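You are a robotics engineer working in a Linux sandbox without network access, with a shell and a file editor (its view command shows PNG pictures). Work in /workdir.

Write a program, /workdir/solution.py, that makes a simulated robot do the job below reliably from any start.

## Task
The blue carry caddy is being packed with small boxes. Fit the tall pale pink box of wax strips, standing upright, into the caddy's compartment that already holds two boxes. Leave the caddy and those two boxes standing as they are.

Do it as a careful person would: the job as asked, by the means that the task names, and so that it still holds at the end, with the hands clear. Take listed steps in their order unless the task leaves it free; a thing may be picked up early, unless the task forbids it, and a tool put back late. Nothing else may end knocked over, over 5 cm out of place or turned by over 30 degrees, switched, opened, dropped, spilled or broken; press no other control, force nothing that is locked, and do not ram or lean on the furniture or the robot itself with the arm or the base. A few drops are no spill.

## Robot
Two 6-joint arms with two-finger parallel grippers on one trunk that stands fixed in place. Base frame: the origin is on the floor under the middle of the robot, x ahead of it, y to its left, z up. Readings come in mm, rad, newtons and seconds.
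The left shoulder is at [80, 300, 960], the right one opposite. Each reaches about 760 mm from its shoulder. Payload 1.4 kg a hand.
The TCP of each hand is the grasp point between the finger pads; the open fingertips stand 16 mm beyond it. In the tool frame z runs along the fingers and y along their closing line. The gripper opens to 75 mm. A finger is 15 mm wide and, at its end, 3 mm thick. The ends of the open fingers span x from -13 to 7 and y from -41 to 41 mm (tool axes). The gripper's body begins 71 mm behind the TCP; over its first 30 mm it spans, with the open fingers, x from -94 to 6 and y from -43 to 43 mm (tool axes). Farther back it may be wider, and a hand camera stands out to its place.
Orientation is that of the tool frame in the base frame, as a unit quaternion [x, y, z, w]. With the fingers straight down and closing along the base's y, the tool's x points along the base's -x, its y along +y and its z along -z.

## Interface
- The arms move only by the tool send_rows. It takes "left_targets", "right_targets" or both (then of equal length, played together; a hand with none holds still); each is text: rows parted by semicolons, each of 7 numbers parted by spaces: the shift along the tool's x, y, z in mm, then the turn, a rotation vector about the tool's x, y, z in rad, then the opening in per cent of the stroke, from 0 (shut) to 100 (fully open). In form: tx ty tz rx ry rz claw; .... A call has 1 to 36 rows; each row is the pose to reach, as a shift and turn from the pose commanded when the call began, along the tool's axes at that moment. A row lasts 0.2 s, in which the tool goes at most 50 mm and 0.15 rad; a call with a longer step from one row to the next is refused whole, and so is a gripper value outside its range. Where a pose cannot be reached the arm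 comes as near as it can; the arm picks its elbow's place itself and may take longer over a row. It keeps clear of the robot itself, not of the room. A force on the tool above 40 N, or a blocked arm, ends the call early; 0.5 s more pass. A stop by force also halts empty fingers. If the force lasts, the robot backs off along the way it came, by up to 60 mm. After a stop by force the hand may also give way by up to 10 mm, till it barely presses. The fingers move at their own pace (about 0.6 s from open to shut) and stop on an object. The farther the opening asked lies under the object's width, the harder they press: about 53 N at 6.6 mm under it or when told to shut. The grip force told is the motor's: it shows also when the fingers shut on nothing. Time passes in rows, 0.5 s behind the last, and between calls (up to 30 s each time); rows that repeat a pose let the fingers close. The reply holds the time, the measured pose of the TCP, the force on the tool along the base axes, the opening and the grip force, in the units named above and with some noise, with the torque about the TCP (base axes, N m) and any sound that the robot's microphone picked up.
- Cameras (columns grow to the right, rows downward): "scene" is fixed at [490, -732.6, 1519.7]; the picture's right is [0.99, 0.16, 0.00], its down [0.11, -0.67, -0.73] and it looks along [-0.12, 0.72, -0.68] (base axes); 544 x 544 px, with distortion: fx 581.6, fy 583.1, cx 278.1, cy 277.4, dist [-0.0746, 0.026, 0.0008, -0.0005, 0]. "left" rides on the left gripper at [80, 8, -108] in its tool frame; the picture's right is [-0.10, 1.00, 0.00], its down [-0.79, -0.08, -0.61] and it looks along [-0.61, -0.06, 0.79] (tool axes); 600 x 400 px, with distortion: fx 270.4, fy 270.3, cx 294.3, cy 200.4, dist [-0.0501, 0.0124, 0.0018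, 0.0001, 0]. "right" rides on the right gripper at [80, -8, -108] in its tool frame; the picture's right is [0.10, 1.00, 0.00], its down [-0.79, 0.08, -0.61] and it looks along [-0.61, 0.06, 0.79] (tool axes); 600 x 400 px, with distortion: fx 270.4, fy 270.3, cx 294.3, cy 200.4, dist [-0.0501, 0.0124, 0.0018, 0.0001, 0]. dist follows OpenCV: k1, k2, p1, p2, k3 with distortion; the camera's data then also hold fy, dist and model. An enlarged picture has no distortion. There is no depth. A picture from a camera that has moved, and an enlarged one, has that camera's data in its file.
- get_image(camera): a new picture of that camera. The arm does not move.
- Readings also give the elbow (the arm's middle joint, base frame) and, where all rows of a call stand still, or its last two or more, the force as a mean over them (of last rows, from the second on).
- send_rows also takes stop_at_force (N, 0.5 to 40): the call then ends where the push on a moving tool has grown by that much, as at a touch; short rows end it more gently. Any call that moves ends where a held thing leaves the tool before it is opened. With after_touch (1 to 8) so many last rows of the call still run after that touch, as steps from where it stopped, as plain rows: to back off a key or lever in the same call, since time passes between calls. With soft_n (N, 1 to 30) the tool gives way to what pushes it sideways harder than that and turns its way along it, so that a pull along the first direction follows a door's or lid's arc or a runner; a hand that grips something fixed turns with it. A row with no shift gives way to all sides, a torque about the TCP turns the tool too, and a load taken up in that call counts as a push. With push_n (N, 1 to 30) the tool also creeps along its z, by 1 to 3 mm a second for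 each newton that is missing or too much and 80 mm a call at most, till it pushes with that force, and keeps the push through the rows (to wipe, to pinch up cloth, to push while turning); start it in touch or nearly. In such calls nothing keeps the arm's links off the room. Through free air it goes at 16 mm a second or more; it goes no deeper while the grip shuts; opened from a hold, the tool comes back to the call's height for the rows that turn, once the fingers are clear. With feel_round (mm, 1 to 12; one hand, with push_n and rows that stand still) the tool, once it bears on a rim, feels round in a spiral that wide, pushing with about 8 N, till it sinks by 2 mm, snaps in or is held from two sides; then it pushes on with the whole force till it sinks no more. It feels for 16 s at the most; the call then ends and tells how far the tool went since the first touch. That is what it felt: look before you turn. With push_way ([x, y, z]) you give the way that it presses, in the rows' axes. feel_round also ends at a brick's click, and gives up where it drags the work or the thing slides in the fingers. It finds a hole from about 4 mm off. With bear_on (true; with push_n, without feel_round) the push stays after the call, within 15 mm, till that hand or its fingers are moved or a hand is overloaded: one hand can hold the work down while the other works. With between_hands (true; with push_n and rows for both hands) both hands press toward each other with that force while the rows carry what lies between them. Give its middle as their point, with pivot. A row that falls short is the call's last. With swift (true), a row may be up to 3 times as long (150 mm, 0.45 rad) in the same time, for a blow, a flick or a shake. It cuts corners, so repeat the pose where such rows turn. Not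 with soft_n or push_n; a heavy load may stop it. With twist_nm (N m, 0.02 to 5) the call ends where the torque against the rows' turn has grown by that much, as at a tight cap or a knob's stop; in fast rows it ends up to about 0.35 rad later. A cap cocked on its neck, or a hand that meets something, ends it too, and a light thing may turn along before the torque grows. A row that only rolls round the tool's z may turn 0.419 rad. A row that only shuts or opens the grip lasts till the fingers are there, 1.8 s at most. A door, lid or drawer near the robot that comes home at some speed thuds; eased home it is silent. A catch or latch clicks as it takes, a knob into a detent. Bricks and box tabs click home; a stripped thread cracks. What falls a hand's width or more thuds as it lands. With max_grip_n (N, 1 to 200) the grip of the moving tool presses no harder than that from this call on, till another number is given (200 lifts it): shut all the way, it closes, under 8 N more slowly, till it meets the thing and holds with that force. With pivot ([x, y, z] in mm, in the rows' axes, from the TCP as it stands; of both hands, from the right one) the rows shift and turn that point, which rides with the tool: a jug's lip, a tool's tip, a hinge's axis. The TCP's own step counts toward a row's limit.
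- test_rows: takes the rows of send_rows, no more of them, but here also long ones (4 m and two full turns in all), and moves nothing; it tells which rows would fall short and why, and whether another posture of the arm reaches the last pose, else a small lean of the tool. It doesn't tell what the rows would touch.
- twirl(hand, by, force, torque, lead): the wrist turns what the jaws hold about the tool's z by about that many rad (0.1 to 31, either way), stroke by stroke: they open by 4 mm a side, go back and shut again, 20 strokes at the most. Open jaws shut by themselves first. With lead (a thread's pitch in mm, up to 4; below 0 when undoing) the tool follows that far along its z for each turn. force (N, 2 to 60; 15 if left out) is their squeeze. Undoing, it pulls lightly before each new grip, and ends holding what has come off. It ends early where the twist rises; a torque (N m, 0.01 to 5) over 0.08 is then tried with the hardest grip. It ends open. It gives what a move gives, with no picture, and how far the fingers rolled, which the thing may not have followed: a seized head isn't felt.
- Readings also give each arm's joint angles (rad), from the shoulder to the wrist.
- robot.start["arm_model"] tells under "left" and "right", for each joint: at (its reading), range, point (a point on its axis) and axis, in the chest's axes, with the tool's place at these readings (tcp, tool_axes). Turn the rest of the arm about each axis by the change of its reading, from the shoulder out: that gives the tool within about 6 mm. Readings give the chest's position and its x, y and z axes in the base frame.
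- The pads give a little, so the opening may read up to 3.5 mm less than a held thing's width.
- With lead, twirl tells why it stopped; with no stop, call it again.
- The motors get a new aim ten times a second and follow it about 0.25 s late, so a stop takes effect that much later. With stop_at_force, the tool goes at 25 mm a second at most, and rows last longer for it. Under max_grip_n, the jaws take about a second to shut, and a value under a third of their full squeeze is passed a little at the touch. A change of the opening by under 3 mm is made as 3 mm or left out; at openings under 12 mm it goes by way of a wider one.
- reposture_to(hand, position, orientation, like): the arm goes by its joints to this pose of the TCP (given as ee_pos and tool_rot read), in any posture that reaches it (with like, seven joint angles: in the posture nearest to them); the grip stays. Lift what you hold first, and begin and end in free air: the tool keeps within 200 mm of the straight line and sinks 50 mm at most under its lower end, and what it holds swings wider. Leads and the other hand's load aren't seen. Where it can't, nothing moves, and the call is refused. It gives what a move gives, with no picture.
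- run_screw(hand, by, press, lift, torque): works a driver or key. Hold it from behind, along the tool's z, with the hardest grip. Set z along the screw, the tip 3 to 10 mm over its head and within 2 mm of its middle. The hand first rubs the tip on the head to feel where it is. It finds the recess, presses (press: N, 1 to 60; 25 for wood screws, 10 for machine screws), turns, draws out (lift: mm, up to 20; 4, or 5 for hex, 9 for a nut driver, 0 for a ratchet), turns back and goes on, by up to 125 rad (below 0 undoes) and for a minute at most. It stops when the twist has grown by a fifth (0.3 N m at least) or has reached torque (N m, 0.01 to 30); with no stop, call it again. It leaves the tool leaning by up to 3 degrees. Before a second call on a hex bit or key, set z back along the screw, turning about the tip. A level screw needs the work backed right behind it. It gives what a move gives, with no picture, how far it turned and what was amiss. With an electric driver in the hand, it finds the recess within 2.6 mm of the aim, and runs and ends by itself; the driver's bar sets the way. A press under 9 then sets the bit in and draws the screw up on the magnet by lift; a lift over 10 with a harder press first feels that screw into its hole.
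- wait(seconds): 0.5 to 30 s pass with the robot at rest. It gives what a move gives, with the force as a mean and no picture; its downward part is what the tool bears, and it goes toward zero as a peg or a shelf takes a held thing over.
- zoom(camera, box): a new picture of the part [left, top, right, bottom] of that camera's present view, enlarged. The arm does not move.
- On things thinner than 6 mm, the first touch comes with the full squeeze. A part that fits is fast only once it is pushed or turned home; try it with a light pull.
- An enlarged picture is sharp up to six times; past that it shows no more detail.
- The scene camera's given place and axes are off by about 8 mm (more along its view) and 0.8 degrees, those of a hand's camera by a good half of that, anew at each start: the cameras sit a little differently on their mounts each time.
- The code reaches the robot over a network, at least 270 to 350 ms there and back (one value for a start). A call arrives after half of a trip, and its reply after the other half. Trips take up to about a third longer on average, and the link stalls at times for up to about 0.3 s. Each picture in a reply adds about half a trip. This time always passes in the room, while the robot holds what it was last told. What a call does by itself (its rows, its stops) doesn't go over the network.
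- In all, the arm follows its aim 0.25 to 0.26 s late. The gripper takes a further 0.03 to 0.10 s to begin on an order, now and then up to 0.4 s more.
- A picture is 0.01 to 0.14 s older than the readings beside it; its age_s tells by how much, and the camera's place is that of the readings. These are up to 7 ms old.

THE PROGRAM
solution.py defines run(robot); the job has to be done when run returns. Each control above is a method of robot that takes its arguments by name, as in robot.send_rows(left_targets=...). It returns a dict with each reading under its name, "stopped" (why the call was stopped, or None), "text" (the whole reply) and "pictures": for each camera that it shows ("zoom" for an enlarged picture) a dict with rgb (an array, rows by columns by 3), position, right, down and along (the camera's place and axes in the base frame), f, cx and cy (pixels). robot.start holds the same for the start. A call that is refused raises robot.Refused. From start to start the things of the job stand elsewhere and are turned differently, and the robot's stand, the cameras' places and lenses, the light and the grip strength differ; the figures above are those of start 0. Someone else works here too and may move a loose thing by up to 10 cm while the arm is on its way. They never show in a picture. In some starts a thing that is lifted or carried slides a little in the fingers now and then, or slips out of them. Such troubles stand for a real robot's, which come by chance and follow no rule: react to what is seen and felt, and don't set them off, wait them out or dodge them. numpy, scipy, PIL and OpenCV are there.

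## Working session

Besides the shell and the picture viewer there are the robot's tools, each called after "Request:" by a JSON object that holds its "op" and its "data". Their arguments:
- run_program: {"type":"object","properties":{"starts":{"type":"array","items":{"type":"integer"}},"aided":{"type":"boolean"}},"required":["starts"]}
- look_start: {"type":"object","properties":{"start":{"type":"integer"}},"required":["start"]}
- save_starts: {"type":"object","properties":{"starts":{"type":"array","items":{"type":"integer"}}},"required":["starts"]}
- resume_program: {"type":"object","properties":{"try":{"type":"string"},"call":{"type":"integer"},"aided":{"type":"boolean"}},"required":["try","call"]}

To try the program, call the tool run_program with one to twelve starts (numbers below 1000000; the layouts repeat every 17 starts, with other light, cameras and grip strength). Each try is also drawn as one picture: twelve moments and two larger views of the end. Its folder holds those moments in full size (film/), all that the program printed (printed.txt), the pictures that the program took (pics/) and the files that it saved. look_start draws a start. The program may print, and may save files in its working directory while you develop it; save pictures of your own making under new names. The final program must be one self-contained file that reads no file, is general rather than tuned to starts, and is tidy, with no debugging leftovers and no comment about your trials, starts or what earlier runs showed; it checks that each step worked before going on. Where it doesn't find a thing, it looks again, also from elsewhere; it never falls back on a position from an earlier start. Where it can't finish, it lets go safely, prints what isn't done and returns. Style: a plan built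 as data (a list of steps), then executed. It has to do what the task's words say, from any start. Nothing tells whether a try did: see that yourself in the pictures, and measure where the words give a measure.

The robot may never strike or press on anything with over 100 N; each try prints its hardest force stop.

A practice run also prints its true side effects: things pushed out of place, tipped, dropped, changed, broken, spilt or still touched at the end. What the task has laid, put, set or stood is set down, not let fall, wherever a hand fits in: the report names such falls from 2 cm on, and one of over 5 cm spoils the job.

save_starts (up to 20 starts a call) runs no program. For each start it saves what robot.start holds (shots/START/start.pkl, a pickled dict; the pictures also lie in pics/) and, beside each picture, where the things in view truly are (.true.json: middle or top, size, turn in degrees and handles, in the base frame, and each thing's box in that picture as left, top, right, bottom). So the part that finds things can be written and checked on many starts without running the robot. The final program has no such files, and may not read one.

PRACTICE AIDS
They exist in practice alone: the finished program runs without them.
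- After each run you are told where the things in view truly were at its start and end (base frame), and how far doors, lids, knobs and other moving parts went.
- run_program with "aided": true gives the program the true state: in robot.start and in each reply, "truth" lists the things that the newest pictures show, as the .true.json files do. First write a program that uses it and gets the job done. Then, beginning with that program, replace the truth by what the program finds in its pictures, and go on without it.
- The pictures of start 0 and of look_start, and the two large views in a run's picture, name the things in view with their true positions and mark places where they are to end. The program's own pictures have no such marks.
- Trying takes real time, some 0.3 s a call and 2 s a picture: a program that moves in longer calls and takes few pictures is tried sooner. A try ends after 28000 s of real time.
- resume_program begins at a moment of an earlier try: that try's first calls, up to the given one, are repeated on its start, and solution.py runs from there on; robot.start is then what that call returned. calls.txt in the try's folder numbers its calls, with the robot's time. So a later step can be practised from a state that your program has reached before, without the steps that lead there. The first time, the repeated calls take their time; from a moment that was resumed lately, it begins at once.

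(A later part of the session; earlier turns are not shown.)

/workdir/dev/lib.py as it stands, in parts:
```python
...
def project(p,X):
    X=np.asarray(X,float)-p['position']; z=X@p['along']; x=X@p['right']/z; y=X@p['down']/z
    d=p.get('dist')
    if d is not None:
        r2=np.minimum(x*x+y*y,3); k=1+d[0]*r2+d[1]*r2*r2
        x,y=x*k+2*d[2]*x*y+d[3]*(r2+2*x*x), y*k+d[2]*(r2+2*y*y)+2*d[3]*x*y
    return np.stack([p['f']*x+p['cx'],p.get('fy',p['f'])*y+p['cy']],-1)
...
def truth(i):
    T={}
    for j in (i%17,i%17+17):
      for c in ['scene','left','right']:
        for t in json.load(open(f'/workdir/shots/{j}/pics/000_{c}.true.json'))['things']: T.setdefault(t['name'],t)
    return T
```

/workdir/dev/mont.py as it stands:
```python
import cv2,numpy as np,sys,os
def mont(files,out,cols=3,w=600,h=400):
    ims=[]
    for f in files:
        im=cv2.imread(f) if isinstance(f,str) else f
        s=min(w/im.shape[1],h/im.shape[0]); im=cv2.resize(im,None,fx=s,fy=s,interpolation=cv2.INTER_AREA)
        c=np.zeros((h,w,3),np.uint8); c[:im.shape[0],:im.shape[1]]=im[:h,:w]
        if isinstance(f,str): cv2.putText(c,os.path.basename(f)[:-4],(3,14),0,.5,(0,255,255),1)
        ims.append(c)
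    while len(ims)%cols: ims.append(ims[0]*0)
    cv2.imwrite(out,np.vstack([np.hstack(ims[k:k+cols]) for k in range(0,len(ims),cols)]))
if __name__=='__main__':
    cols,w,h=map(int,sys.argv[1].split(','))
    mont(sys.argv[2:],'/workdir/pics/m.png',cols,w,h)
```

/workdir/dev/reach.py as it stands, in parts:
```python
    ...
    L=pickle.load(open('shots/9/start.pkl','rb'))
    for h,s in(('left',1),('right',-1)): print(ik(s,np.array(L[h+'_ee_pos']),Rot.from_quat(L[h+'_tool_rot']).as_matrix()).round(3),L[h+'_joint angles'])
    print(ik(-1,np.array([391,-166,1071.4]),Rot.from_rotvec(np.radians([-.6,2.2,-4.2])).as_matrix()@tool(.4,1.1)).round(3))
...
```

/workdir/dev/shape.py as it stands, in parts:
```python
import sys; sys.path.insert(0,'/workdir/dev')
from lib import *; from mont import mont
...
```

View /workdir/pics/m.png

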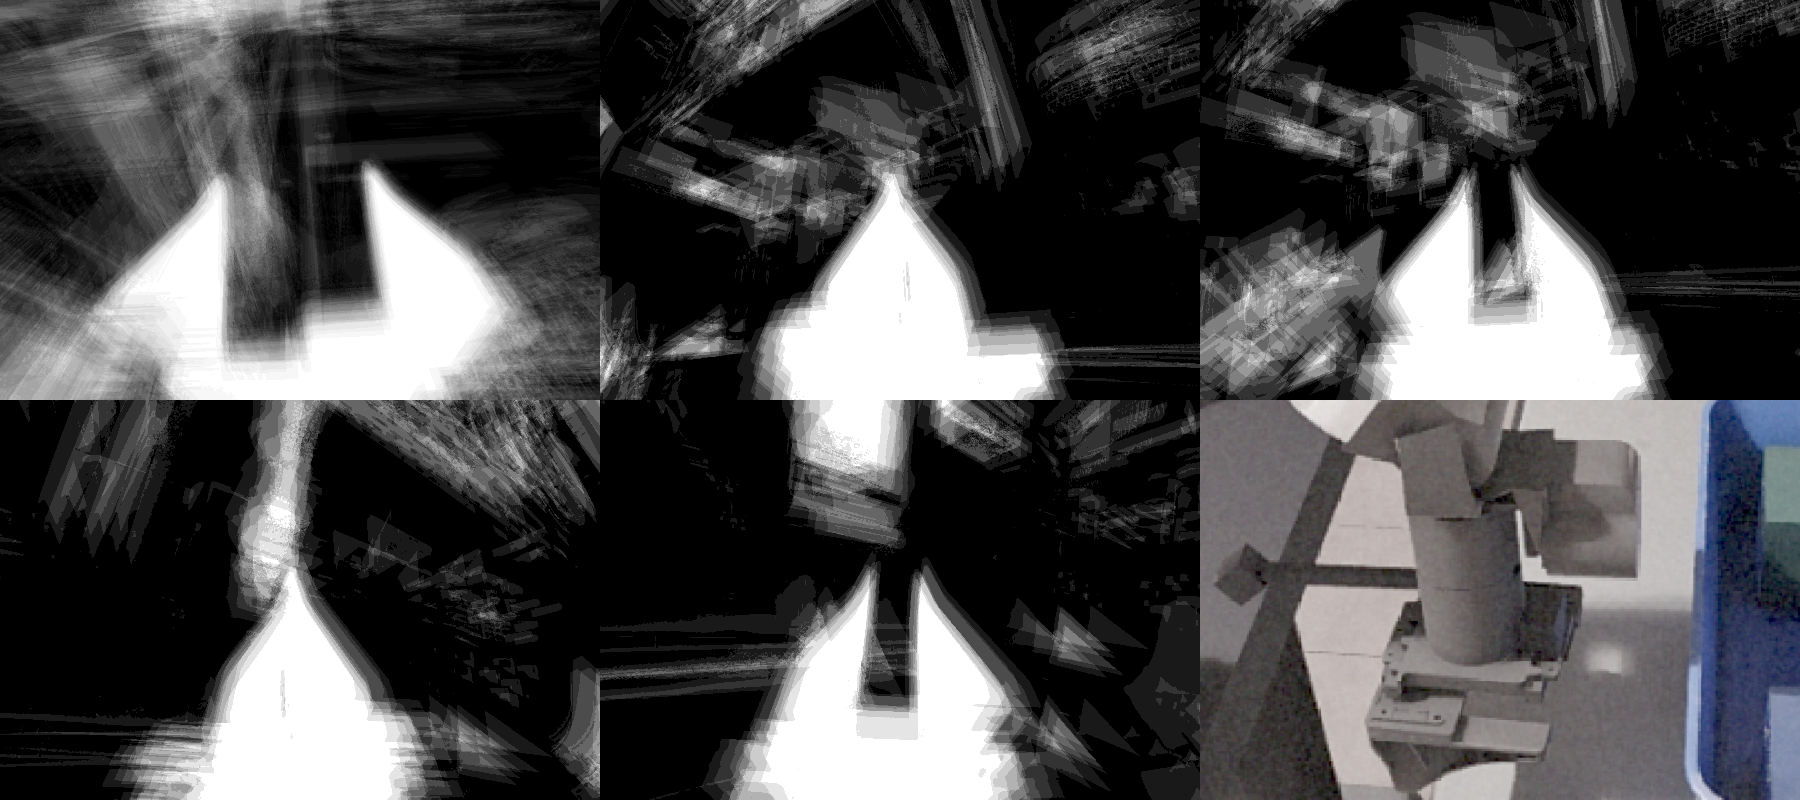

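```bash
cd /workdir; mkdir -p src; cat > src/a_head.py <<'EOF'
"""Stand the box of wax strips in the caddy, between the two boxes that are packed there.

The things are found by fitting their known shapes to the edges in the pictures.  The same fit
tells where a hand truly is, so the last stretch of every approach is steered by its camera.
Lengths are in mm and angles in rad; a pose is a 4 x 4 matrix.
"""
import itertools
from collections import namedtuple

import cv2
import numpy as np
from scipy.spatial import ConvexHull
from scipy.spatial.transform import Rotation

DEG = np.pi / 180
HANDS = ("left", "right")

WORKTOP = 850.0
WAX_SIZE = np.array([75.0, 25.0, 135.0])
PACKED_SIZE = np.array([80.0, 50.0, 85.0])
CADDY_FLOOR, CADDY_RIM, CADDY_HANDLE = 4.0, 115.0, 208.5
COMPARTMENT_MIDDLE = 57.0       # from the divider
STROKE = 75.0


class Trouble(Exception):
    """A step did not work out."""


# ---------------------------------------------------------------- poses and shapes

def pose(place=(0, 0, 0), turn=(0, 0, 0)):
    """The pose(s) with this origin and this rotation vector."""
    place, turn = np.broadcast_arrays(np.asarray(place, float), np.asarray(turn, float))
    result = np.zeros(place.shape[:-1] + (4, 4))
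    matrices = Rotation.from_rotvec(turn.reshape(-1, 3).copy()).as_matrix()
    result[..., :3, :3] = matrices.reshape(place.shape + (3,))
    result[..., :3, 3], result[..., 3, 3] = place, 1
    return result


def stack(*columns):
    return np.stack(np.broadcast_arrays(*columns), -1).astype(float)


def upright(x, y, z, yaw):
    return pose(stack(x, y, z), stack(0, 0, yaw))


def inverse(frame):
    return np.linalg.inv(frame)


def carry(frame, points):
    """Points given in a frame (or in each of many), in the parent's coordinates."""
    return points @ np.swapaxes(frame[..., :3, :3], -1, -2) + frame[..., None, :3, 3]


def difference(start, end):
    """The shift and the turn about its own origin that take one pose to another."""
    turn = Rotation.from_matrix(end[:3, :3] @ start[:3, :3].T).as_rotvec()
    return np.r_[end[:3, 3] - start[:3, 3], turn]


def nudged(frame, change):
    """The pose(s) after such a shift and turn."""
    result = pose(turn=change[..., 3:]) @ frame
    result[..., :3, 3] = frame[..., :3, 3] + change[..., :3]
    return result


def heading(frame):
    return np.arctan2(frame[..., 1, 0], frame[..., 0, 0])


def lean(frame):
    return np.arccos(np.clip(frame[..., 2, 2], -1, 1))


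def corners(xs, ys, zs):
    return np.array(list(itertools.product(xs, ys, zs)), float)


def rounded(length, width, radius, z):
    arc = np.linspace(0, np.pi / 2, 5)
    quarter = stack(length / 2 - radius * (1 - np.cos(arc)), width / 2 - radius * (1 - np.sin(arc)), z)
    return np.vstack([quarter * sign for sign in corners((1, -1), (1, -1), (1,))])


class Shape:
    """A union of convex parts, each given by its corners."""

    def __init__(self, *parts, spacing=4.0):
        self.parts, self.planes, samples = parts, [], []
        for number, part in enumerate(parts):
            hull = ConvexHull(part)
            self.planes.append(np.unique(hull.equations.round(5), axis=0))
            for face, others in enumerate(hull.neighbors):
                for other in others[others > face]:
                    sides = hull.equations[[face, other]]
                    if sides[0, :3] @ sides[1, :3] < 0.9999:
                        start, end = part[np.intersect1d(hull.simplices[face], hull.simplices[other])]
                        count = int(np.linalg.norm(end - start) / spacing + 0.5)
                        samples += [(start + (end - start) * (k + 0.5) / count, end - start, sides, number)
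                                    for k in range(count)]
        self.points, self.tangents, self.sides, self.owner = map(np.array, zip(*samples))

    def pierced(self, eye, points, margin):
        """For each part and point: how far along the ray to the point the part begins (inf: never)."""
        entries = []
        for planes in self.planes:
            closing = (points - eye) @ planes[:, :3].T + 1e-9
            crossing = (margin - planes[:, :3] @ eye - planes[:, 3]) / closing
            enter = np.where(closing < 0, crossing, 0).max(1)
            leave = np.where(closing > 0, crossing, np.inf).min(1)
            entries.append(np.where(enter < leave, enter, np.inf))
        return np.array(entries)

    def outline(self, eye, creases):
        """Points on the edges seen from the eye, the outward normals of their sight planes, and
        whether they are on the silhouette."""
        facing = (self.sides @ np.r_[eye, 1] > 0).sum(1)
        seen = (facing == 1) | (creases & (facing == 2))
        points = self.points[seen]
        normals = np.cross(self.tangents[seen], points - eye)
        normals *= np.where((normals * self.sides[seen].sum(1)[:, :3]).sum(1) < 0, -1, 1)[:, None]
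        entries = self.pierced(eye, points, 0.3)
        entries[self.owner[seen], np.arange(len(points))] = np.inf
        free = np.isinf(entries).all(0)
        return points[free], normals[free], facing[seen][free] == 1

    def distance(self, points):
        """A lower bound on the distance of each point from the shape."""
        return np.min([(points @ planes[:, :3].T + planes[:, 3]).max(-1) for planes in self.planes], 0)


def cuboid(size, spacing=3.0):
    return Shape(corners(*zip(-size / 2, size / 2)), spacing=spacing)


def handle_part(low, high, start=None, end=None):
    """A piece of the caddy's handle plate; where no end is given it runs to the sloping side."""
    def slope(z):
        return np.interp(z, [CADDY_RIM, CADDY_HANDLE], [175, 100])
    return np.vstack([corners((start or -slope(z), end or slope(z)), (-3.5, 3.5), (z,)) for z in (low, high)])


def wall(axis, sign):
    """One of the caddy's four sloping walls."""
    levels = []
    for z, half, thickness in ((0, (162, 112), 4), (CADDY_RIM, (180, 130), 9)):
        spans = [(-half[0], half[0]), (-half[1], half[1])]
        spans[axis] = (sign * half[axis], sign * (half[axis] - thickness))
        levels.append(corners(*spans, (z,)))
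    return np.vstack(levels)


def fingers(width):
    """Both fingers at this opening, in the tool frame."""
    sections = [np.array([(x, y, z) for x, y in ((front, 0), (front, thick), (back, 0))], float)
                for z, front, back, thick in FINGER_SECTIONS]
    return [(np.vstack(pair) + (0, width / 2, 0)) * (1, side, 1)
            for pair in zip(sections, sections[1:]) for side in (1, -1)]


FINGER_SECTIONS = ((16, 5, 0, 2), (-12, 6, -17, 7), (-42, 6, -36, 19), (-63, 6, -50, 24))
PALM = corners((-94, 6), (-50, 50), (-101, -64))
WAX = cuboid(WAX_SIZE)
PACKED = cuboid(PACKED_SIZE)
CADDY = Shape(np.vstack([rounded(359, 260, 34.5, CADDY_RIM), rounded(359, 260, 34.5, CADDY_RIM - 1.6)]),
              np.vstack([rounded(350, 251, 30, CADDY_RIM - 1.6), rounded(324, 223, 27, 0)]),
              handle_part(CADDY_RIM, 148), handle_part(186, CADDY_HANDLE),
              handle_part(148, 186, end=-60.5), handle_part(148, 186, start=60.5))
CADDY_WALLS = Shape(*[wall(axis, sign) for axis in (0, 1) for sign in (1, -1)],
                    np.vstack([handle_part(CADDY_RIM, CADDY_HANDLE), corners((-162, 162), (-4, 4), (0,))]),
                    spacing=50)

EOF
cat > src/b_vision.py <<'EOF'

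# ---------------------------------------------------------------- fitting shapes to pictures

def spread(shift, turn):
    """Standard deviations of a pose: along, and (in degrees) about, the three axes."""
    return np.r_[np.broadcast_to(shift, 3), np.broadcast_to(turn, 3) * DEG].astype(float)


class Estimate:
    """A pose that a fit may move away from where it was expected, by about its spread."""

    def __init__(self, frame, spread):
        self.pose = frame
        self.expect(spread)

    def expect(self, spread):
        self.expected, self.spread = self.pose.copy(), np.maximum(spread, 1e-6)


class Thing(Estimate):
    """A shape at a pose.  Its look is "blue", "dark", "pale" or "any"; its solid is what hides others."""

    def __init__(self, shape, look, frame, spread=np.zeros(6), solid=None):
        super().__init__(frame, spread)
        self.shape, self.look, self.solid = shape, look, solid or shape


def sample(image, places):
    places = places.astype(np.float32)
    return cv2.remap(image, places[..., 0], places[..., 1], cv2.INTER_LINEAR, borderMode=cv2.BORDER_REPLICATE)


class View(Estimate):
    """An undistorted picture.  Its pose is that of what carries the camera, on its mount."""

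    def __init__(self, picture, frame, spread, mount=np.eye(4), hand=None):
        super().__init__(frame, spread)
        self.mount, self.hand, self.focal = mount, hand, picture["f"]
        self.centre = np.array([picture["cx"], picture["cy"]])
        lens = np.array([[self.focal, 0, picture["cx"]], [0, picture.get("fy", self.focal), picture["cy"]], [0, 0, 1]])
        pinhole = lens.copy()
        pinhole[1, 1] = self.focal
        self.size = np.array(picture["rgb"].shape[1::-1])
        grid = cv2.initUndistortRectifyMap(lens, np.array(picture.get("dist", np.zeros(5)), float), None,
                                           pinhole, tuple(self.size), cv2.CV_32FC2)[0]
        self.rgb = cv2.GaussianBlur(sample(picture["rgb"].astype(np.float32), grid), (0, 0), 0.7)
        red, green, blue = np.log(cv2.GaussianBlur(self.rgb, (0, 0), 0.8) + 15).transpose(2, 0, 1)
        self.light = self.rgb.mean(2) / np.percentile(self.rgb, 85)
        grey = (self.light > 0.5) & (blue - red < 0.2)
        self.redness = red - green - np.median((red - green)[grey])
        self.blue = np.clip((blue - red - np.median((blue - red)[grey]) - 0.15) / 0.3, 0, 1)
        self.blue *= blue - green > 0.12
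        self.channels = np.dstack([np.sqrt(self.light + 0.1), 1.5 * np.clip(self.redness, -0.15, 0.15)])

    @property
    def camera(self):
        return self.pose @ self.mount

    def project(self, points):
        """Pixels and depths of points given in the world."""
        local = carry(inverse(self.camera), points)
        depth = np.maximum(local[..., 2], 1.0)
        return local[..., :2] / depth[..., None] * self.focal + self.centre, depth

    def holds(self, pixels, border=3):
        return ((pixels > border) & (pixels < self.size - 1 - border)).all(-1)

    def paint(self, shape, frame, shrink=1):
        """The mask of the picture that a shape covers."""
        mask = np.zeros(self.size[::-1] // shrink, np.uint8)
        for part in shape.parts:
            pixels = np.clip(self.project(carry(frame, part))[0] / shrink, -5000, 5000)
            cv2.fillConvexPoly(mask, cv2.convexHull(pixels.round().astype(np.int32)), 1)
        return mask

    def hidden(self, points, things):
        """Which points lie behind these things or behind the camera's own hand."""
        screens = [(thing.solid, thing.pose, 1.0) for thing in things]
        screens += [(self.hand, self.pose, 3.0)] if self.hand else []
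        result = np.zeros(len(points), bool)
        for shape, frame, margin in screens:
            local = carry(inverse(frame), np.vstack([self.camera[:3, 3], points]))
            result |= (shape.pierced(local[0], local[1:], margin) < 1).any(0)
        return result

    def edges(self, thing, others, reach):
        """Look across each visible edge of a thing, up to reach pixels to both sides.

        Returns the edge points, how their pixels move across the edge when they are shifted, the
        offset of the best edge in the picture, and its strength from 0 to 1."""
        eye = carry(inverse(thing.pose), self.camera[:3, 3])[0]
        points, normals, outer = thing.shape.outline(eye, thing.look in ("pale", "any"))
        points, normals = carry(thing.pose, points), normals @ thing.pose[:3, :3].T
        pixels, depth = self.project(points)
        keep = self.holds(pixels) & (depth > 30) & ~self.hidden(points, others)
        points, normals, outer, pixels, depth = (a[keep] for a in (points, normals, outer, pixels, depth))
        if not len(points):
            return points, normals, depth, depth
        across = normals @ self.camera[:3, :2]
        scale = np.linalg.norm(across, axis=1, keepdims=True)
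        across /= scale
        offsets = np.arange(-reach - 2, reach + 2.1, 0.5)
        line = pixels[:, None] + offsets[:, None] * across[:, None]
        along = across[:, None, ::-1] * (1, -1)
        profile = sum(sample(self.channels, line + k * along) for k in (-1.5, 0, 1.5)) / 3
        slope = np.linalg.norm(profile[:, 2:] - profile[:, :-2], axis=2)
        before, slope, after = slope[:, 2:-4], slope[:, 3:-3], slope[:, 4:-2]
        strength = slope ** 2 / (slope ** 2 + 0.012 ** 2) * (slope >= before) * (slope > after)
        strength *= self.holds(line[:, 4:-4], 2)
        blue, light = sample(self.blue, line), sample(self.light, line)
        if thing.look == "blue":
            strength *= np.clip(1.5 * (blue[:, :-8] - blue[:, 8:]), 0, 1)
        elif thing.look == "dark":
            strength *= np.clip(2 * (light[:, 8:] / (light[:, :-8] + 0.05) - 1.2), 0, 1) * (light[:, :-8] < 0.5)
        elif thing.look == "pale":
            strength *= 1 - outer[:, None] * blue[:, :-8]
        offsets = offsets[4:-4]
        best = np.arange(len(points)), np.argmax(strength / (1 + (offsets / reach) ** 2), 1)
        vertex = (after - before)[best] / (4 * np.abs(2 * slope - before - after)[best] + 1e-9)
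        gradient = normals / scale * (self.focal / depth)[:, None]
        return points, gradient, offsets[best[1]] + np.clip(vertex, -0.25, 0.25), strength[best]

    def support(self, thing, others=()):
        """The share of a thing's visible edges that the picture shows, and their number of points."""
        _, _, offset, strength = self.edges(thing, others, 2)
        return (strength * (np.abs(offset) < 1.5)).sum() / max(len(offset), 1), len(offset)


def fit(views, things, reaches, screens=()):
    """Move the things and the views till the things' edges lie on those of the pictures."""
    unknowns = list(views) + list(things)
    firmness = np.concatenate([unknown.spread for unknown in unknowns]) ** -2.0
    for reach in reaches:
        blocks = []
        for (i, view), (j, thing) in itertools.product(enumerate(views), enumerate(things, len(views))):
            others = [other for other in (*things, *screens) if other is not thing]
            points, gradient, offset, strength = view.edges(thing, others, reach)
            rows = np.zeros((len(points), len(unknowns), 6))
            for index, sign in ((i, -1), (j, 1)):
                lever = points - unknowns[index].pose[:3, 3]
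                rows[:, index] = sign * np.c_[gradient, np.cross(lever, gradient)]
            blocks.append((rows.reshape(-1, len(firmness)), offset, strength))
        rows, offset, strength = map(np.concatenate, zip(*blocks))
        drift = np.concatenate([difference(unknown.expected, unknown.pose) for unknown in unknowns])
        step = np.zeros(len(firmness))
        for tolerance in reach * np.array([1, 0.7, 0.5, 0.35]):
            weight = strength / (1 + ((offset - rows @ step) / tolerance) ** 2) ** 2 / (1 + tolerance ** 2)
            step = np.linalg.solve(rows.T * weight @ rows + np.diag(firmness),
                                   rows.T * weight @ offset - firmness * drift)
        for unknown, change in zip(unknowns, step.reshape(-1, 6)):
            unknown.pose = nudged(unknown.pose, change)


COARSE, FINE = (40, 30, 20, 14, 10, 7, 5, 3, 2, 2), (6, 5, 4, 3, 2, 2)


def caddy_overlap(view, frame, free):
    """How well a caddy at this pose covers the blue of a picture, where that is free to be seen."""
    blue = view.blue[2::4, 2::4][:free.shape[0], :free.shape[1]] * free
    mask = view.paint(CADDY, frame, 4) * free
    shared = (blue * mask).sum()
    return shared / (blue.sum() + 0.6 * (mask.sum() - shared) + 50)


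def unscreened(view, screens=()):
    """A coarse mask of the picture without its own hand and these things."""
    free = np.ones(view.size[::-1] // 4, np.uint8)
    for shape, frame in [(view.hand, view.pose)] * bool(view.hand) + [(s.solid, s.pose) for s in screens]:
        free *= 1 - view.paint(shape, frame, 4)
    return free


def search_caddy(views, screens=()):
    """The rough pose of the caddy on the worktop, its y axis pointing away from the robot."""
    frees = [unscreened(view, screens) for view in views]
    best = np.array([550.0, 0, -np.pi / 2])
    for step, counts in (((70, 70, 30 * DEG), (4, 6, 3)), ((30, 30, 12 * DEG), (2, 2, 2)), ((12, 12, 5 * DEG), (1, 1, 1))):
        tries = best + corners(*[range(-count, count + 1) for count in counts]) * step
        scores = [sum(caddy_overlap(view, frame, free) for view, free in zip(views, frees))
                  for frame in upright(tries[:, 0], tries[:, 1], WORKTOP, tries[:, 2])]
        best = tries[np.argmax(scores)]
    return upright(best[0], best[1], WORKTOP, best[2] % np.pi - np.pi)


class BoxScore:
    """Tells for many poses at once how well a pale pink box there would explain a picture."""

    CORNERS = corners((-1, 1), (-1, 1), (-1, 1))
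    EDGES = np.array([(a, a | bit) for bit in (1, 2, 4) for a in range(8) if not a & bit])
    FACES = np.vstack([np.eye(3), -np.eye(3)])
    BORDERS = (CORNERS[EDGES].mean(1) @ FACES.T == 1).astype(np.float32)
    PINK = np.array([(0, 0, 1), (0.6, 0, 1), (-0.6, 0, 1), (0, 0, -1), (0.6, 0, -1), (-0.6, 0, -1)]
                    + [(x, 0, z) for x in (1, -1) for z in (-0.6, 0, 0.6)])
    TURNS = 12

    def __init__(self, view, screens=(), slack=3):
        self.view, maps = view, []
        free = cv2.resize(unscreened(view, screens).astype(np.float32), tuple(view.size)) > 0.9
        free[[0, -1]] = free[:, [0, -1]] = False
        slopes = [cv2.Sobel(view.channels, cv2.CV_32F, *order) / 8 for order in ((1, 0), (0, 1))]
        disc = cv2.getStructuringElement(cv2.MORPH_ELLIPSE, (2 * slack - 1,) * 2)
        y, x = np.mgrid[-7:8, -7:8]
        for angle in np.arange(self.TURNS) * np.pi / self.TURNS:
            c, s = np.cos(angle), np.sin(angle)
            streak = np.exp(-(x * c + y * s) ** 2 / 24 - (y * c - x * s) ** 2 / 0.6)
            across, along = ((cv2.filter2D(slopes[1] * a - slopes[0] * b, -1, streak / streak.sum()) ** 2).sum(2)
                             for a, b in ((c, s), (s, -c)))
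            edge = (across / (across + 6 * along + 0.008 ** 2)).astype(np.float32)
            edge = cv2.GaussianBlur(cv2.dilate(edge, disc), (0, 0), slack / 2)
            maps.append((edge - 0.25 - 0.6 * cv2.GaussianBlur(edge, (0, 0), 4 + 2 * slack)) * free)
        self.edge = np.array(maps)
        pink = np.clip(view.redness / 0.05, -1, 1) * (view.redness < 0.3)
        self.pink = np.where(view.light > 0.25, pink - 0.3, -1) * free

    def __call__(self, frames):
        return np.concatenate([self.score(frames[k:k + 4000]) for k in range(0, len(frames), 4000)])

    def score(self, frames):
        view, half = self.view, WAX_SIZE / 2

        def cells(pixels):
            column, row = np.moveaxis(np.clip(pixels + 0.5, 0, view.size - 1).astype(int), -1, 0)
            return row, column

        eye = np.einsum("ki,kij->kj", view.camera[:3, 3] - frames[:, :3, 3], frames[:, :3, :3])
        facing = eye @ self.FACES.T - np.tile(half, 2)
        shown = np.choose(((facing > 0) @ self.BORDERS.T).astype(int), (0, 1, 0.5))
        ends = view.project(carry(frames, self.CORNERS * half))[0][:, self.EDGES].astype(np.float32)
        run = ends[:, :, 1] - ends[:, :, 0]
        turn = np.round(np.arctan2(run[..., 1], run[..., 0]) / np.pi * self.TURNS).astype(int) % self.TURNS
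        edges = sum(self.edge[(turn, *cells(ends[:, :, 0] + t * run))] for t in np.linspace(0.1, 0.9, 7)) / 7
        weight = shown * np.sqrt(np.linalg.norm(run, axis=2))
        open_to_view = np.clip(facing / np.linalg.norm(eye, axis=1, keepdims=True) * 4, 0, 1)
        spots = open_to_view @ (self.PINK @ self.FACES.T == 1).T
        pink = self.pink[cells(view.project(carry(frames, self.PINK * half))[0])]
        return (edges * weight).sum(1) / weight.sum(1) + 0.25 * (pink * spots).sum(1) / (spots.sum(1) + 1)


def distinct(frames, scores, count, apart):
    """The best-scoring poses of a box that differ from each other."""
    marks = carry(frames, BoxScore.CORNERS * WAX_SIZE / 2)
    marks = np.concatenate([marks.min(1), marks.max(1)], 1)
    chosen, scores = [], scores.copy()
    for _ in range(count):
        best = np.argmax(scores)
        chosen.append(frames[best])
        scores[np.abs(marks - marks[best]).max(1) < apart] = -np.inf
    return chosen

EOF
cat > dev/core.py <<'EOF'
import glob,pickle,sys,types
sys.path.insert(0,'/workdir/dev')
def source(): return ''.join(open(f).read() for f in sorted(glob.glob('/workdir/src/[a-y]_*.py')))
exec(compile(source(),'core','exec'))
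from mont import mont
from lib import truth
def cam_pose(p):
    T=np.eye(4); T[:3,:3]=Rotation.from_matrix(np.c_[p['right'],p['down'],p['along']]).as_matrix(); T[:3,3]=p['position']; return T
def read_pose(r,h): return pose(r[h+'_ee_pos'],Rotation.from_quat(r[h+'_tool_rot']).as_rotvec())
def mkview(e):
    p=e['pic']; h=e['cam']
    if h=='scene': return View(p,cam_pose(p),spread(6,.6))
    T=read_pose(e['read'],h)
    return View(p,T,spread(7,2.5),inverse(T)@cam_pose(p),Shape(*fingers(e['read'][h+'_gripper_width']),PALM,spacing=50))
def show(v,things,screens=(),s=1,crop=None):
    im=cv2.resize((255*(v.rgb[...,::-1]/255)**.75).astype(np.uint8),None,fx=s,fy=s,interpolation=cv2.INTER_CUBIC)
    for t in things:
        P,g,o,st=v.edges(t,[x for x in (*things,*screens) if x is not t],2)
        for q,a,b in zip(v.project(P)[0],o,st):
            cv2.circle(im,tuple(np.round((q+.5)*s-.5).astype(int)),1 if s>1 else 0,(0,255,0) if b>.4 and abs(a)<1.5 else (0,0,255),-1)
    if crop is not None:
        c=(v.project(crop[0][None])[0][0]*s).astype(int); w,h=crop[1:]; a=np.clip(c-[w//2,h//2],0,np.maximum(0,np.array(im.shape[1::-1])-[w,h])); im=im[a[1]:a[1]+h,a[0]:a[0]+w]
    return np.ascontiguousarray(im)
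def tpose(t): return upright(*t['centre'],t['yaw']*DEG)
np.set_printoptions(suppress=True,linewidth=200,precision=2)
EOF
cat > dev/t1.py <<'EOF'
from core import *
import time
ims=[]
for i in [0,1,3,5,7,8,10,11,13,14]:
    L=pickle.load(open(f'/workdir/runs/004_start{i}/log.pkl','rb')); T=truth(i); t0=time.time()
    V=[mkview(e) for e in L[:3]]
    C=Thing(CADDY,'blue',search_caddy(V),spread((40,40,0),(0,0,10)),CADDY_WALLS); tc=upright(*T['carry caddy']['centre'][:2],850,-np.pi/2)
    d0=difference(tc,C.pose); fit(V,[C],COARSE); d=difference(tc,C.pose); t1=time.time()
    G=corners(np.arange(280,720,7),np.arange(-450,450,7),np.arange(0,np.pi,12*DEG)); G=G[CADDY.distance(carry(inverse(C.pose),np.c_[G[:,:2],np.full(len(G),900)]))>10]
    F=upright(G[:,0],G[:,1],917.5,G[:,2]); S=[BoxScore(v)(F) for v in V]; s=sum(S); t2=time.time()
    print(i,'caddy',d0[:2],(d0[5]/DEG).round(),'->',d[:2],(d[5]/DEG).round(1),np.array([v.support(C)[0] for v in V]),'t %.1f %.1f'%(t1-t0,t2-t1))
    tw=tpose(T['wax strips box'])
    for v in V: v.expect(spread(2,.4))
    C.expect(np.zeros(6)); P=[v.pose for v in V]; out=[]
    for k,f in enumerate(distinct(F,s,4,25)):
        W=Thing(WAX,'pale',f,spread((10,10,0),(0,0,10)))
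        for v,p in zip(V,P): v.pose=p
        fit(V,[C,W],FINE); e=difference(tw,W.pose)
        print('    ',np.array([BoxScore(v)(f[None])[0] for v in V]),e[:2],round((e[5]/DEG+90)%180-90,1),np.array([v.support(W,[C])[0] for v in V]))
        if k==0: ims+=[show(v,[W],[C],2,(W.pose[:3,3],300,300)) for v in V]
mont(ims,'/workdir/pics/m.png',6,280,280)
EOF
cd dev; python3 t1.py
```

```text
0 caddy [ 2. 21.] -5.0 -> [6.01 3.11] -0.2 [0.84 0.93 0.79] t 0.8 3.3
     [0.38 0.36 0.35] [6.17 2.27] 1.1 [0.88 0.84 0.92]
     [0.13 0.12 0.07] [9.15 9.72] -17.9 [0.64 0.67 0.5 ]
     [ 0.16 -0.03  0.06] [ 55.91 263.36] 16.7 [0.79 0.49 0.42]
     [0.01 0.12 0.05] [112.9  434.14] -67.8 [0.37 0.53 0.43]
1 caddy [ 39. -32.] 78.0 -> [ 50.09 -50.95] 89.8 [0.72 0.41 0.53] t 0.7 2.9
     [0.37 0.35 0.36] [0.45 0.26] 0.8 [0.9  0.79 0.8 ]
     [0.01 0.2  0.14] [ 62.3  303.67] 4.7 [0.31 0.49 0.43]
     [0.18 0.03 0.11] [ 99.11 150.56] -68.9 [0.46 0.43 0.39]
     [0.17 0.17 0.01] [ 27.06 151.16] -66.2 [0.52 0.51 0.35]
3 caddy [ 5. -8.] 0.0 -> [ -4.47 -11.5 ] -0.7 [0.97 0.95 0.89] t 0.7 3.0
     [0.39 0.33 0.38] [-1.   -7.07] -0.5 [0.97 0.89 0.83]
     [0.09 0.28 0.11] [ 0.33 -1.88] 8.4 [0.56 0.79 0.67]
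     [ 0.08  0.18 -0.03] [-73.77  11.6 ] 13.3 [0.53 0.62 0.54]
     [ 0.23  0.06 -0.01] [ 32.41 -15.72] 6.8 [0.4  0.4  0.34]
5 caddy [-22. -10.] 1.0 -> [ 2.87 -2.99] 0.1 [0.96 0.94 0.48] t 0.7 3.5
     [0.35 0.37 0.37] [ 2.2  -4.53] 1.3 [0.93 0.81 0.85]
     [0.18 0.05 0.12] [1.48 7.98] -19.4 [0.62 0.47 0.6 ]
     [0.04 0.13 0.15] [  5.44 -15.64] -14.7 [0.4  0.38 0.59]
     [ 0.09  0.17 -0.  ] [-3.43 16.45] 30.9 [0.42 0.49 0.32]
7 caddy [ 10. -28.] -5.0 -> [4.42 0.47] -0.5 [0.79 0.98 0.88] t 0.6 2.9
     [0.4  0.36 0.39] [3.87 1.1 ] -0.2 [0.93 0.83 0.88]
     [0.11 0.12 0.02] [ 5.09 -2.84] -5.3 [0.91 0.67 0.65]
     [ 0.16 -0.07  0.16] [0.32 9.78] -21.8 [0.62 0.43 0.57]
     [-0.01  0.    0.14] [-232.94 -374.67] 51.3 [0.37 0.   0.3 ]
8 caddy [0. 4.] 0.0 -> [ 4.54 -8.48] 0.1 [0.82 0.93 0.86] t 0.7 2.8
     [0.33 0.37 0.01] [ 4.   -8.66] 0.4 [0.86 0.89 0.35]
     [ 0.16  0.08 -0.02] [-6.49  3.03] 26.6 [0.58 0.45 0.22]
     [-0.04  0.2  -0.07] [27.83  0.3 ] 19.5 [0.3  0.57 0.32]
     [-0.01  0.05 -0.01] [  6.82 -12.85] -6.4 [0.6  0.6  0.29]
10 caddy [ 4. 18.] 5.0 -> [-1.55  3.11] -0.6 [0.91 0.87 0.71] t 0.7 3.0
     [0.31 0.38 0.4 ] [1.91 3.69] -1.0 [0.92 0.9  0.95]
     [0.08 0.11 0.21] [-16.76  -0.3 ] 27.9 [0.46 0.4  0.56]
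     [0.05 0.15 0.14] [-7.58 28.04] 35.1 [0.32 0.46 0.47]
     [-0.18  0.28  0.17] [57.29  6.65] -83.7 [0.35 0.66 0.51]
11 caddy [13. -2.] 0.0 -> [1.52 1.82] -1.1 [0.91 0.87 0.66] t 0.8 2.9
     [0.45 0.32 0.42] [6.11 1.77] -0.1 [0.93 0.84 0.88]
     [ 0.23 -0.    0.23] [-3.1   8.68] -29.2 [0.5  0.41 0.61]
     [0.18 0.08 0.1 ] [-11.41   5.27] 36.0 [0.39 0.41 0.43]
     [ 0.08  0.21 -0.02] [ -6.19 -24.48] -0.9 [0.37 0.66 0.39]
13 caddy [2. 8.] 0.0 -> [ 3.45 -3.68] 0.2 [0.93 0.9  0.77] t 0.7 2.7
     [0.16 0.28 0.16] [ 2.38 -3.81] 1.2 [0.93 0.82 0.93]
     [0.12 0.16 0.16] [  0.47 -25.47] -32.4 [0.56 0.39 0.75]
     [0.01 0.14 0.16] [-31.98 349.5 ] 69.3 [0.39 0.44 0.58]
     [0.12 0.1  0.06] [ -0.25 -26.36] -69.8 [0.79 0.5  0.59]
14 caddy [7. 0.] 0.0 -> [ 3.14 -2.38] -0.1 [0.88 0.85 0.78] t 0.7 2.9
     [0.44 0.23 0.42] [ 3.03 -4.  ] -0.0 [0.92 0.79 0.94]
     [0.14 0.27 0.23] [ 4.29 -0.53] 5.0 [0.72 0.74 0.75]
     [0.13 0.06 0.19] [-69.97  23.97] 24.2 [0.71 0.48 0.59]
     [0.   0.15 0.09] [ -0.09 -12.14] 27.9 [0.32 0.53 0.6 ]
```

View /workdir/pics/m.png

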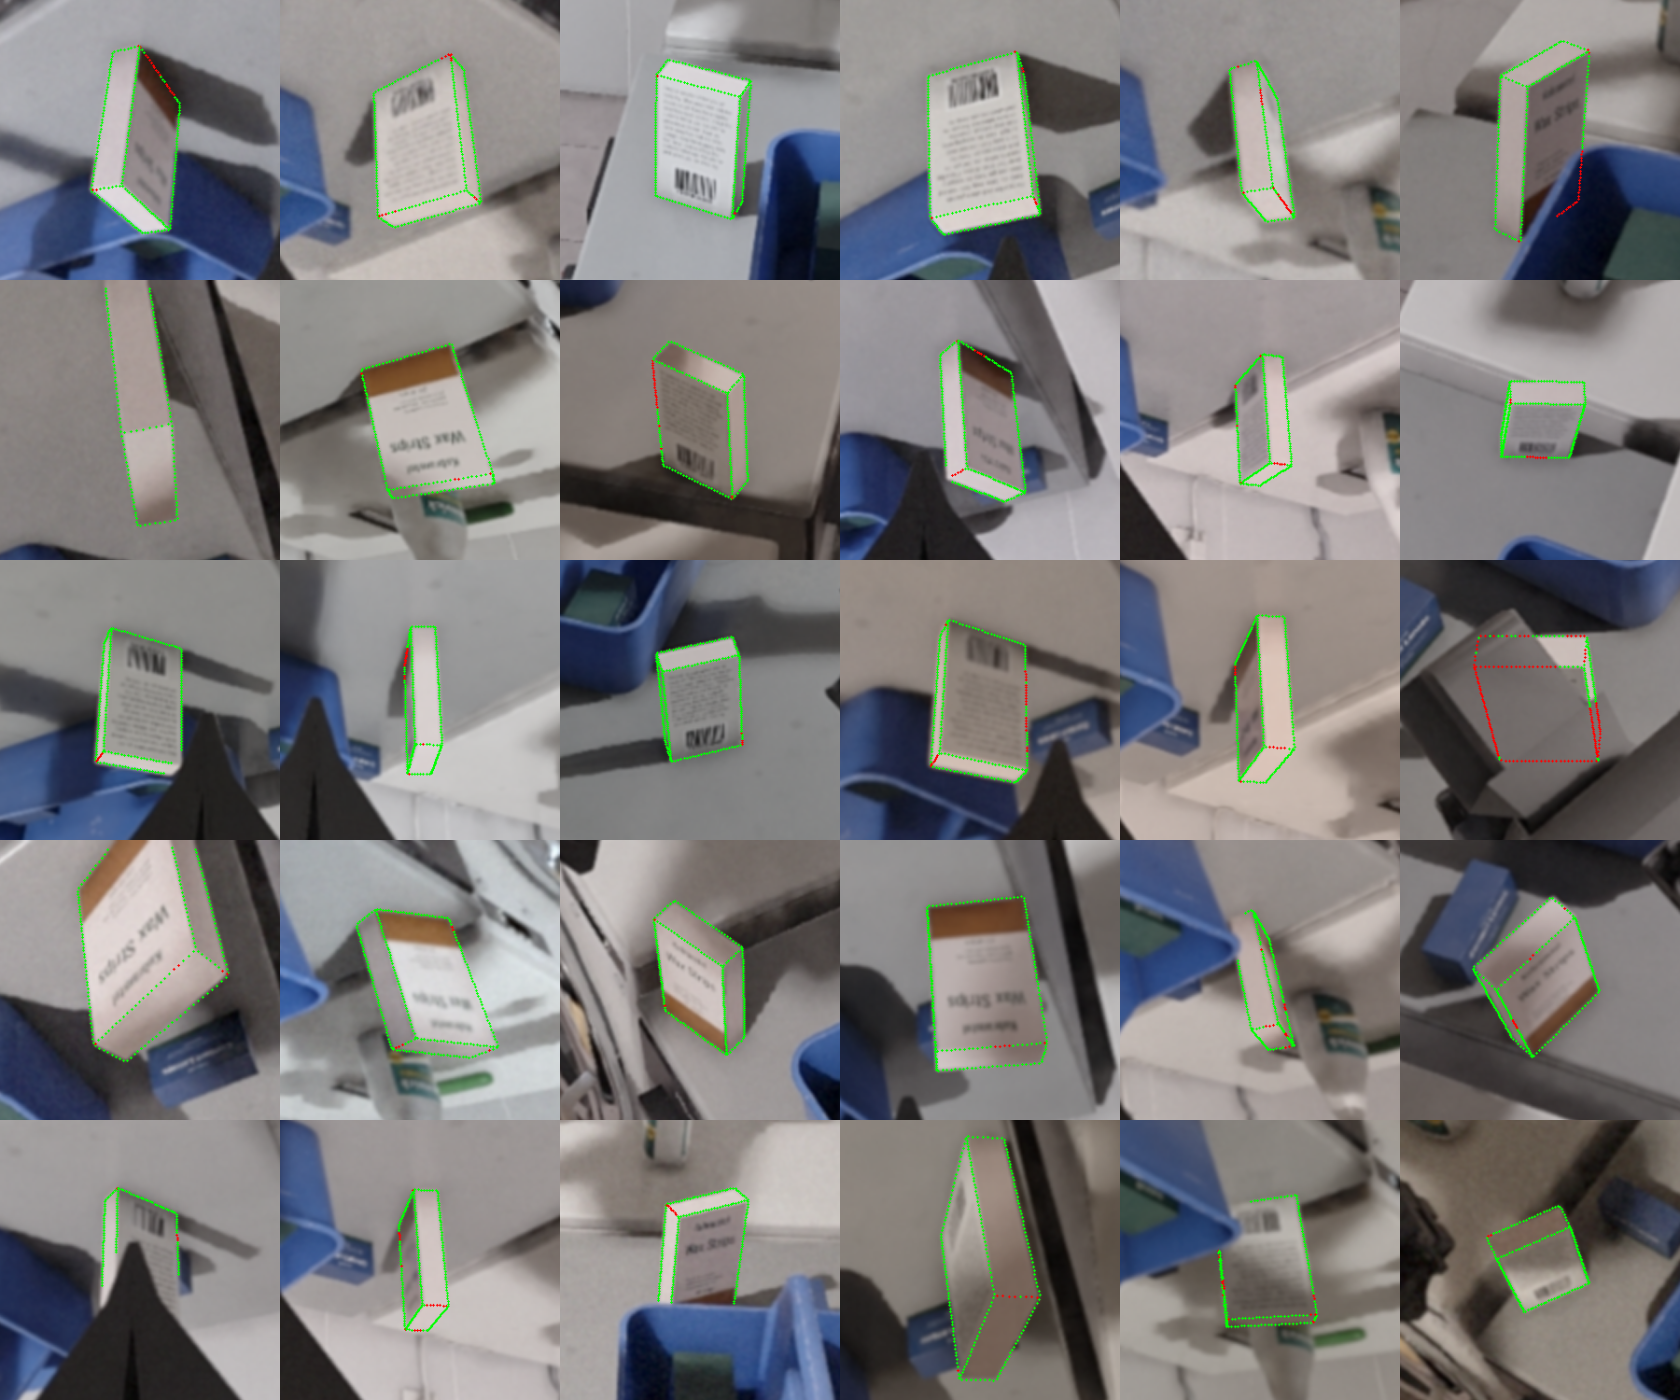

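```bash
cd /workdir/dev; cat > t2.py <<'EOF'
from core import *
import core
def sd(uv,q):
    h=q[cv2.convexHull(q.astype(np.float32),returnPoints=False)[:,0]]; e=np.roll(h,-1,0)-h; n=np.c_[e[:,1],-e[:,0]]; n/=np.linalg.norm(n,axis=1)[:,None]+1e-9
    return (uv@n.T-(h*n).sum(1)).max(1)
x0=np.array([(16, 5, 0, 2), (-12, 6, -17, 7), (-42, 6, -36, 19), (-63, 6, -50, 24)],float).ravel(); x=x0.copy()
def setx(x): core.FINGER_SECTIONS=x.reshape(-1,4)
G=[]
for i in [0,1,3,5,7,8,10,11,13,14]:
    L=pickle.load(open(f'/workdir/runs/004_start{i}/log.pkl','rb')); s=pickle.load(open(f'/workdir/shots/{i}/start.pkl','rb'))
    for h in HANDS:
        E=[e for e in L if e['cam']==h][1:]+[dict(cam=h,pic=s['pictures'][h],read=s)]
        V=[mkview(e) for e in E]; m=V[0].mount; m[:3,3]=(80,8 if h=='left' else -8,-108)
        for v,e in zip(V,E): v.mount=np.eye(4); v.pose=m.copy(); v.hand=None; v.w=e['read'][h+'_gripper_width']
        G.append(dict(V=V,m=m,x=np.zeros(6)))
palm=Thing(Shape(corners((-94,6),(-70,70),(-101,-62)),spacing=50),'dark',np.eye(4))
def res(g,c):
    o=[]
    for v in g['V']:
        v.pose=nudged(g['m'],c*[1,1,1,1/200,1/200,1/200]); o.append(np.min([sd(v.uv,v.project(p)[0]) for p in fingers(v.w)],0))
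    return np.concatenate(o)
for it,reach in enumerate([20,14,10,8,6,5,4,4,3,3,3,3]):
    H=np.eye(16)/8**2; gg=(x0-x)/8**2; B=[]; H[0,0]+=10; gg[0]+=10*(16-x[0]); H[12,12]+=10; gg[12]+=10*(-63-x[12])
    for g in G:
        setx(x)
        for v in g['V']:
            v.pose=nudged(g['m'],g['x']*[1,1,1,1/200,1/200,1/200]); v.t=Thing(Shape(*fingers(v.w),spacing=2),'dark',np.eye(4))
            P,gr,o,st=v.edges(v.t,[palm],reach); a=gr@v.camera[:3,:2]; a/=np.linalg.norm(a,axis=1)[:,None]
            v.uv=(v.project(P)[0]+a*o[:,None])[st>.5]
        r=res(g,g['x']); w=1/(1+(r/reach*2)**2)**2/9; g['r']=r
        Jc=np.array([res(g,g['x']+.05*e)-r for e in np.eye(6)]).T/.05; Js=np.zeros((len(r),16))
        if it>2:
          for k in range(16): setx(x+.1*np.eye(16)[k]); Js[:,k]=(res(g,g['x'])-r)/.1
        sig=np.array([4,4,4,1.2,1.2,1.2])
        A=np.linalg.inv(Jc.T*w@Jc+np.diag(1/sig**2)); a=-Jc.T*w@r-g['x']/sig**2; C=Js.T*w@Jc
        H+=Js.T*w@Js-C@A@C.T; gg+=-Js.T*w@r-C@A@a; B.append((A,a,C))
    dx=np.linalg.solve(H,gg); x+=dx
    for g,(A,a,C) in zip(G,B): g['x']+=A@(a-C.T@dx)
print(x.reshape(4,4).round(1).tolist()); X=np.array([g['x'] for g in G]); print(X.mean(0),X.std(0),abs(X).max(0),np.median(abs(np.concatenate([g['r'] for g in G]))))
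mont([show(v,[v.t],[palm],1.5)[220:520,80:820] for g in G[:3] for v in g['V']],'/workdir/pics/m.png',3,600,250)
EOF
python3 t2.py
```

```text
[[15.9, 7.2, -4.3, 2.6], [-13.6, 9.2, -26.0, 6.5], [-52.7, 9.7, -46.6, 22.4], [-63.1, 10.9, -50.6, 22.8]]
[ 0.23 -0.08  1.97 -0.18  0.07  0.07] [4.25 2.1  4.55 0.5  0.28 0.48] [11.44  3.64 10.35  1.54  0.71  1.11] 0.4645844157741976
```

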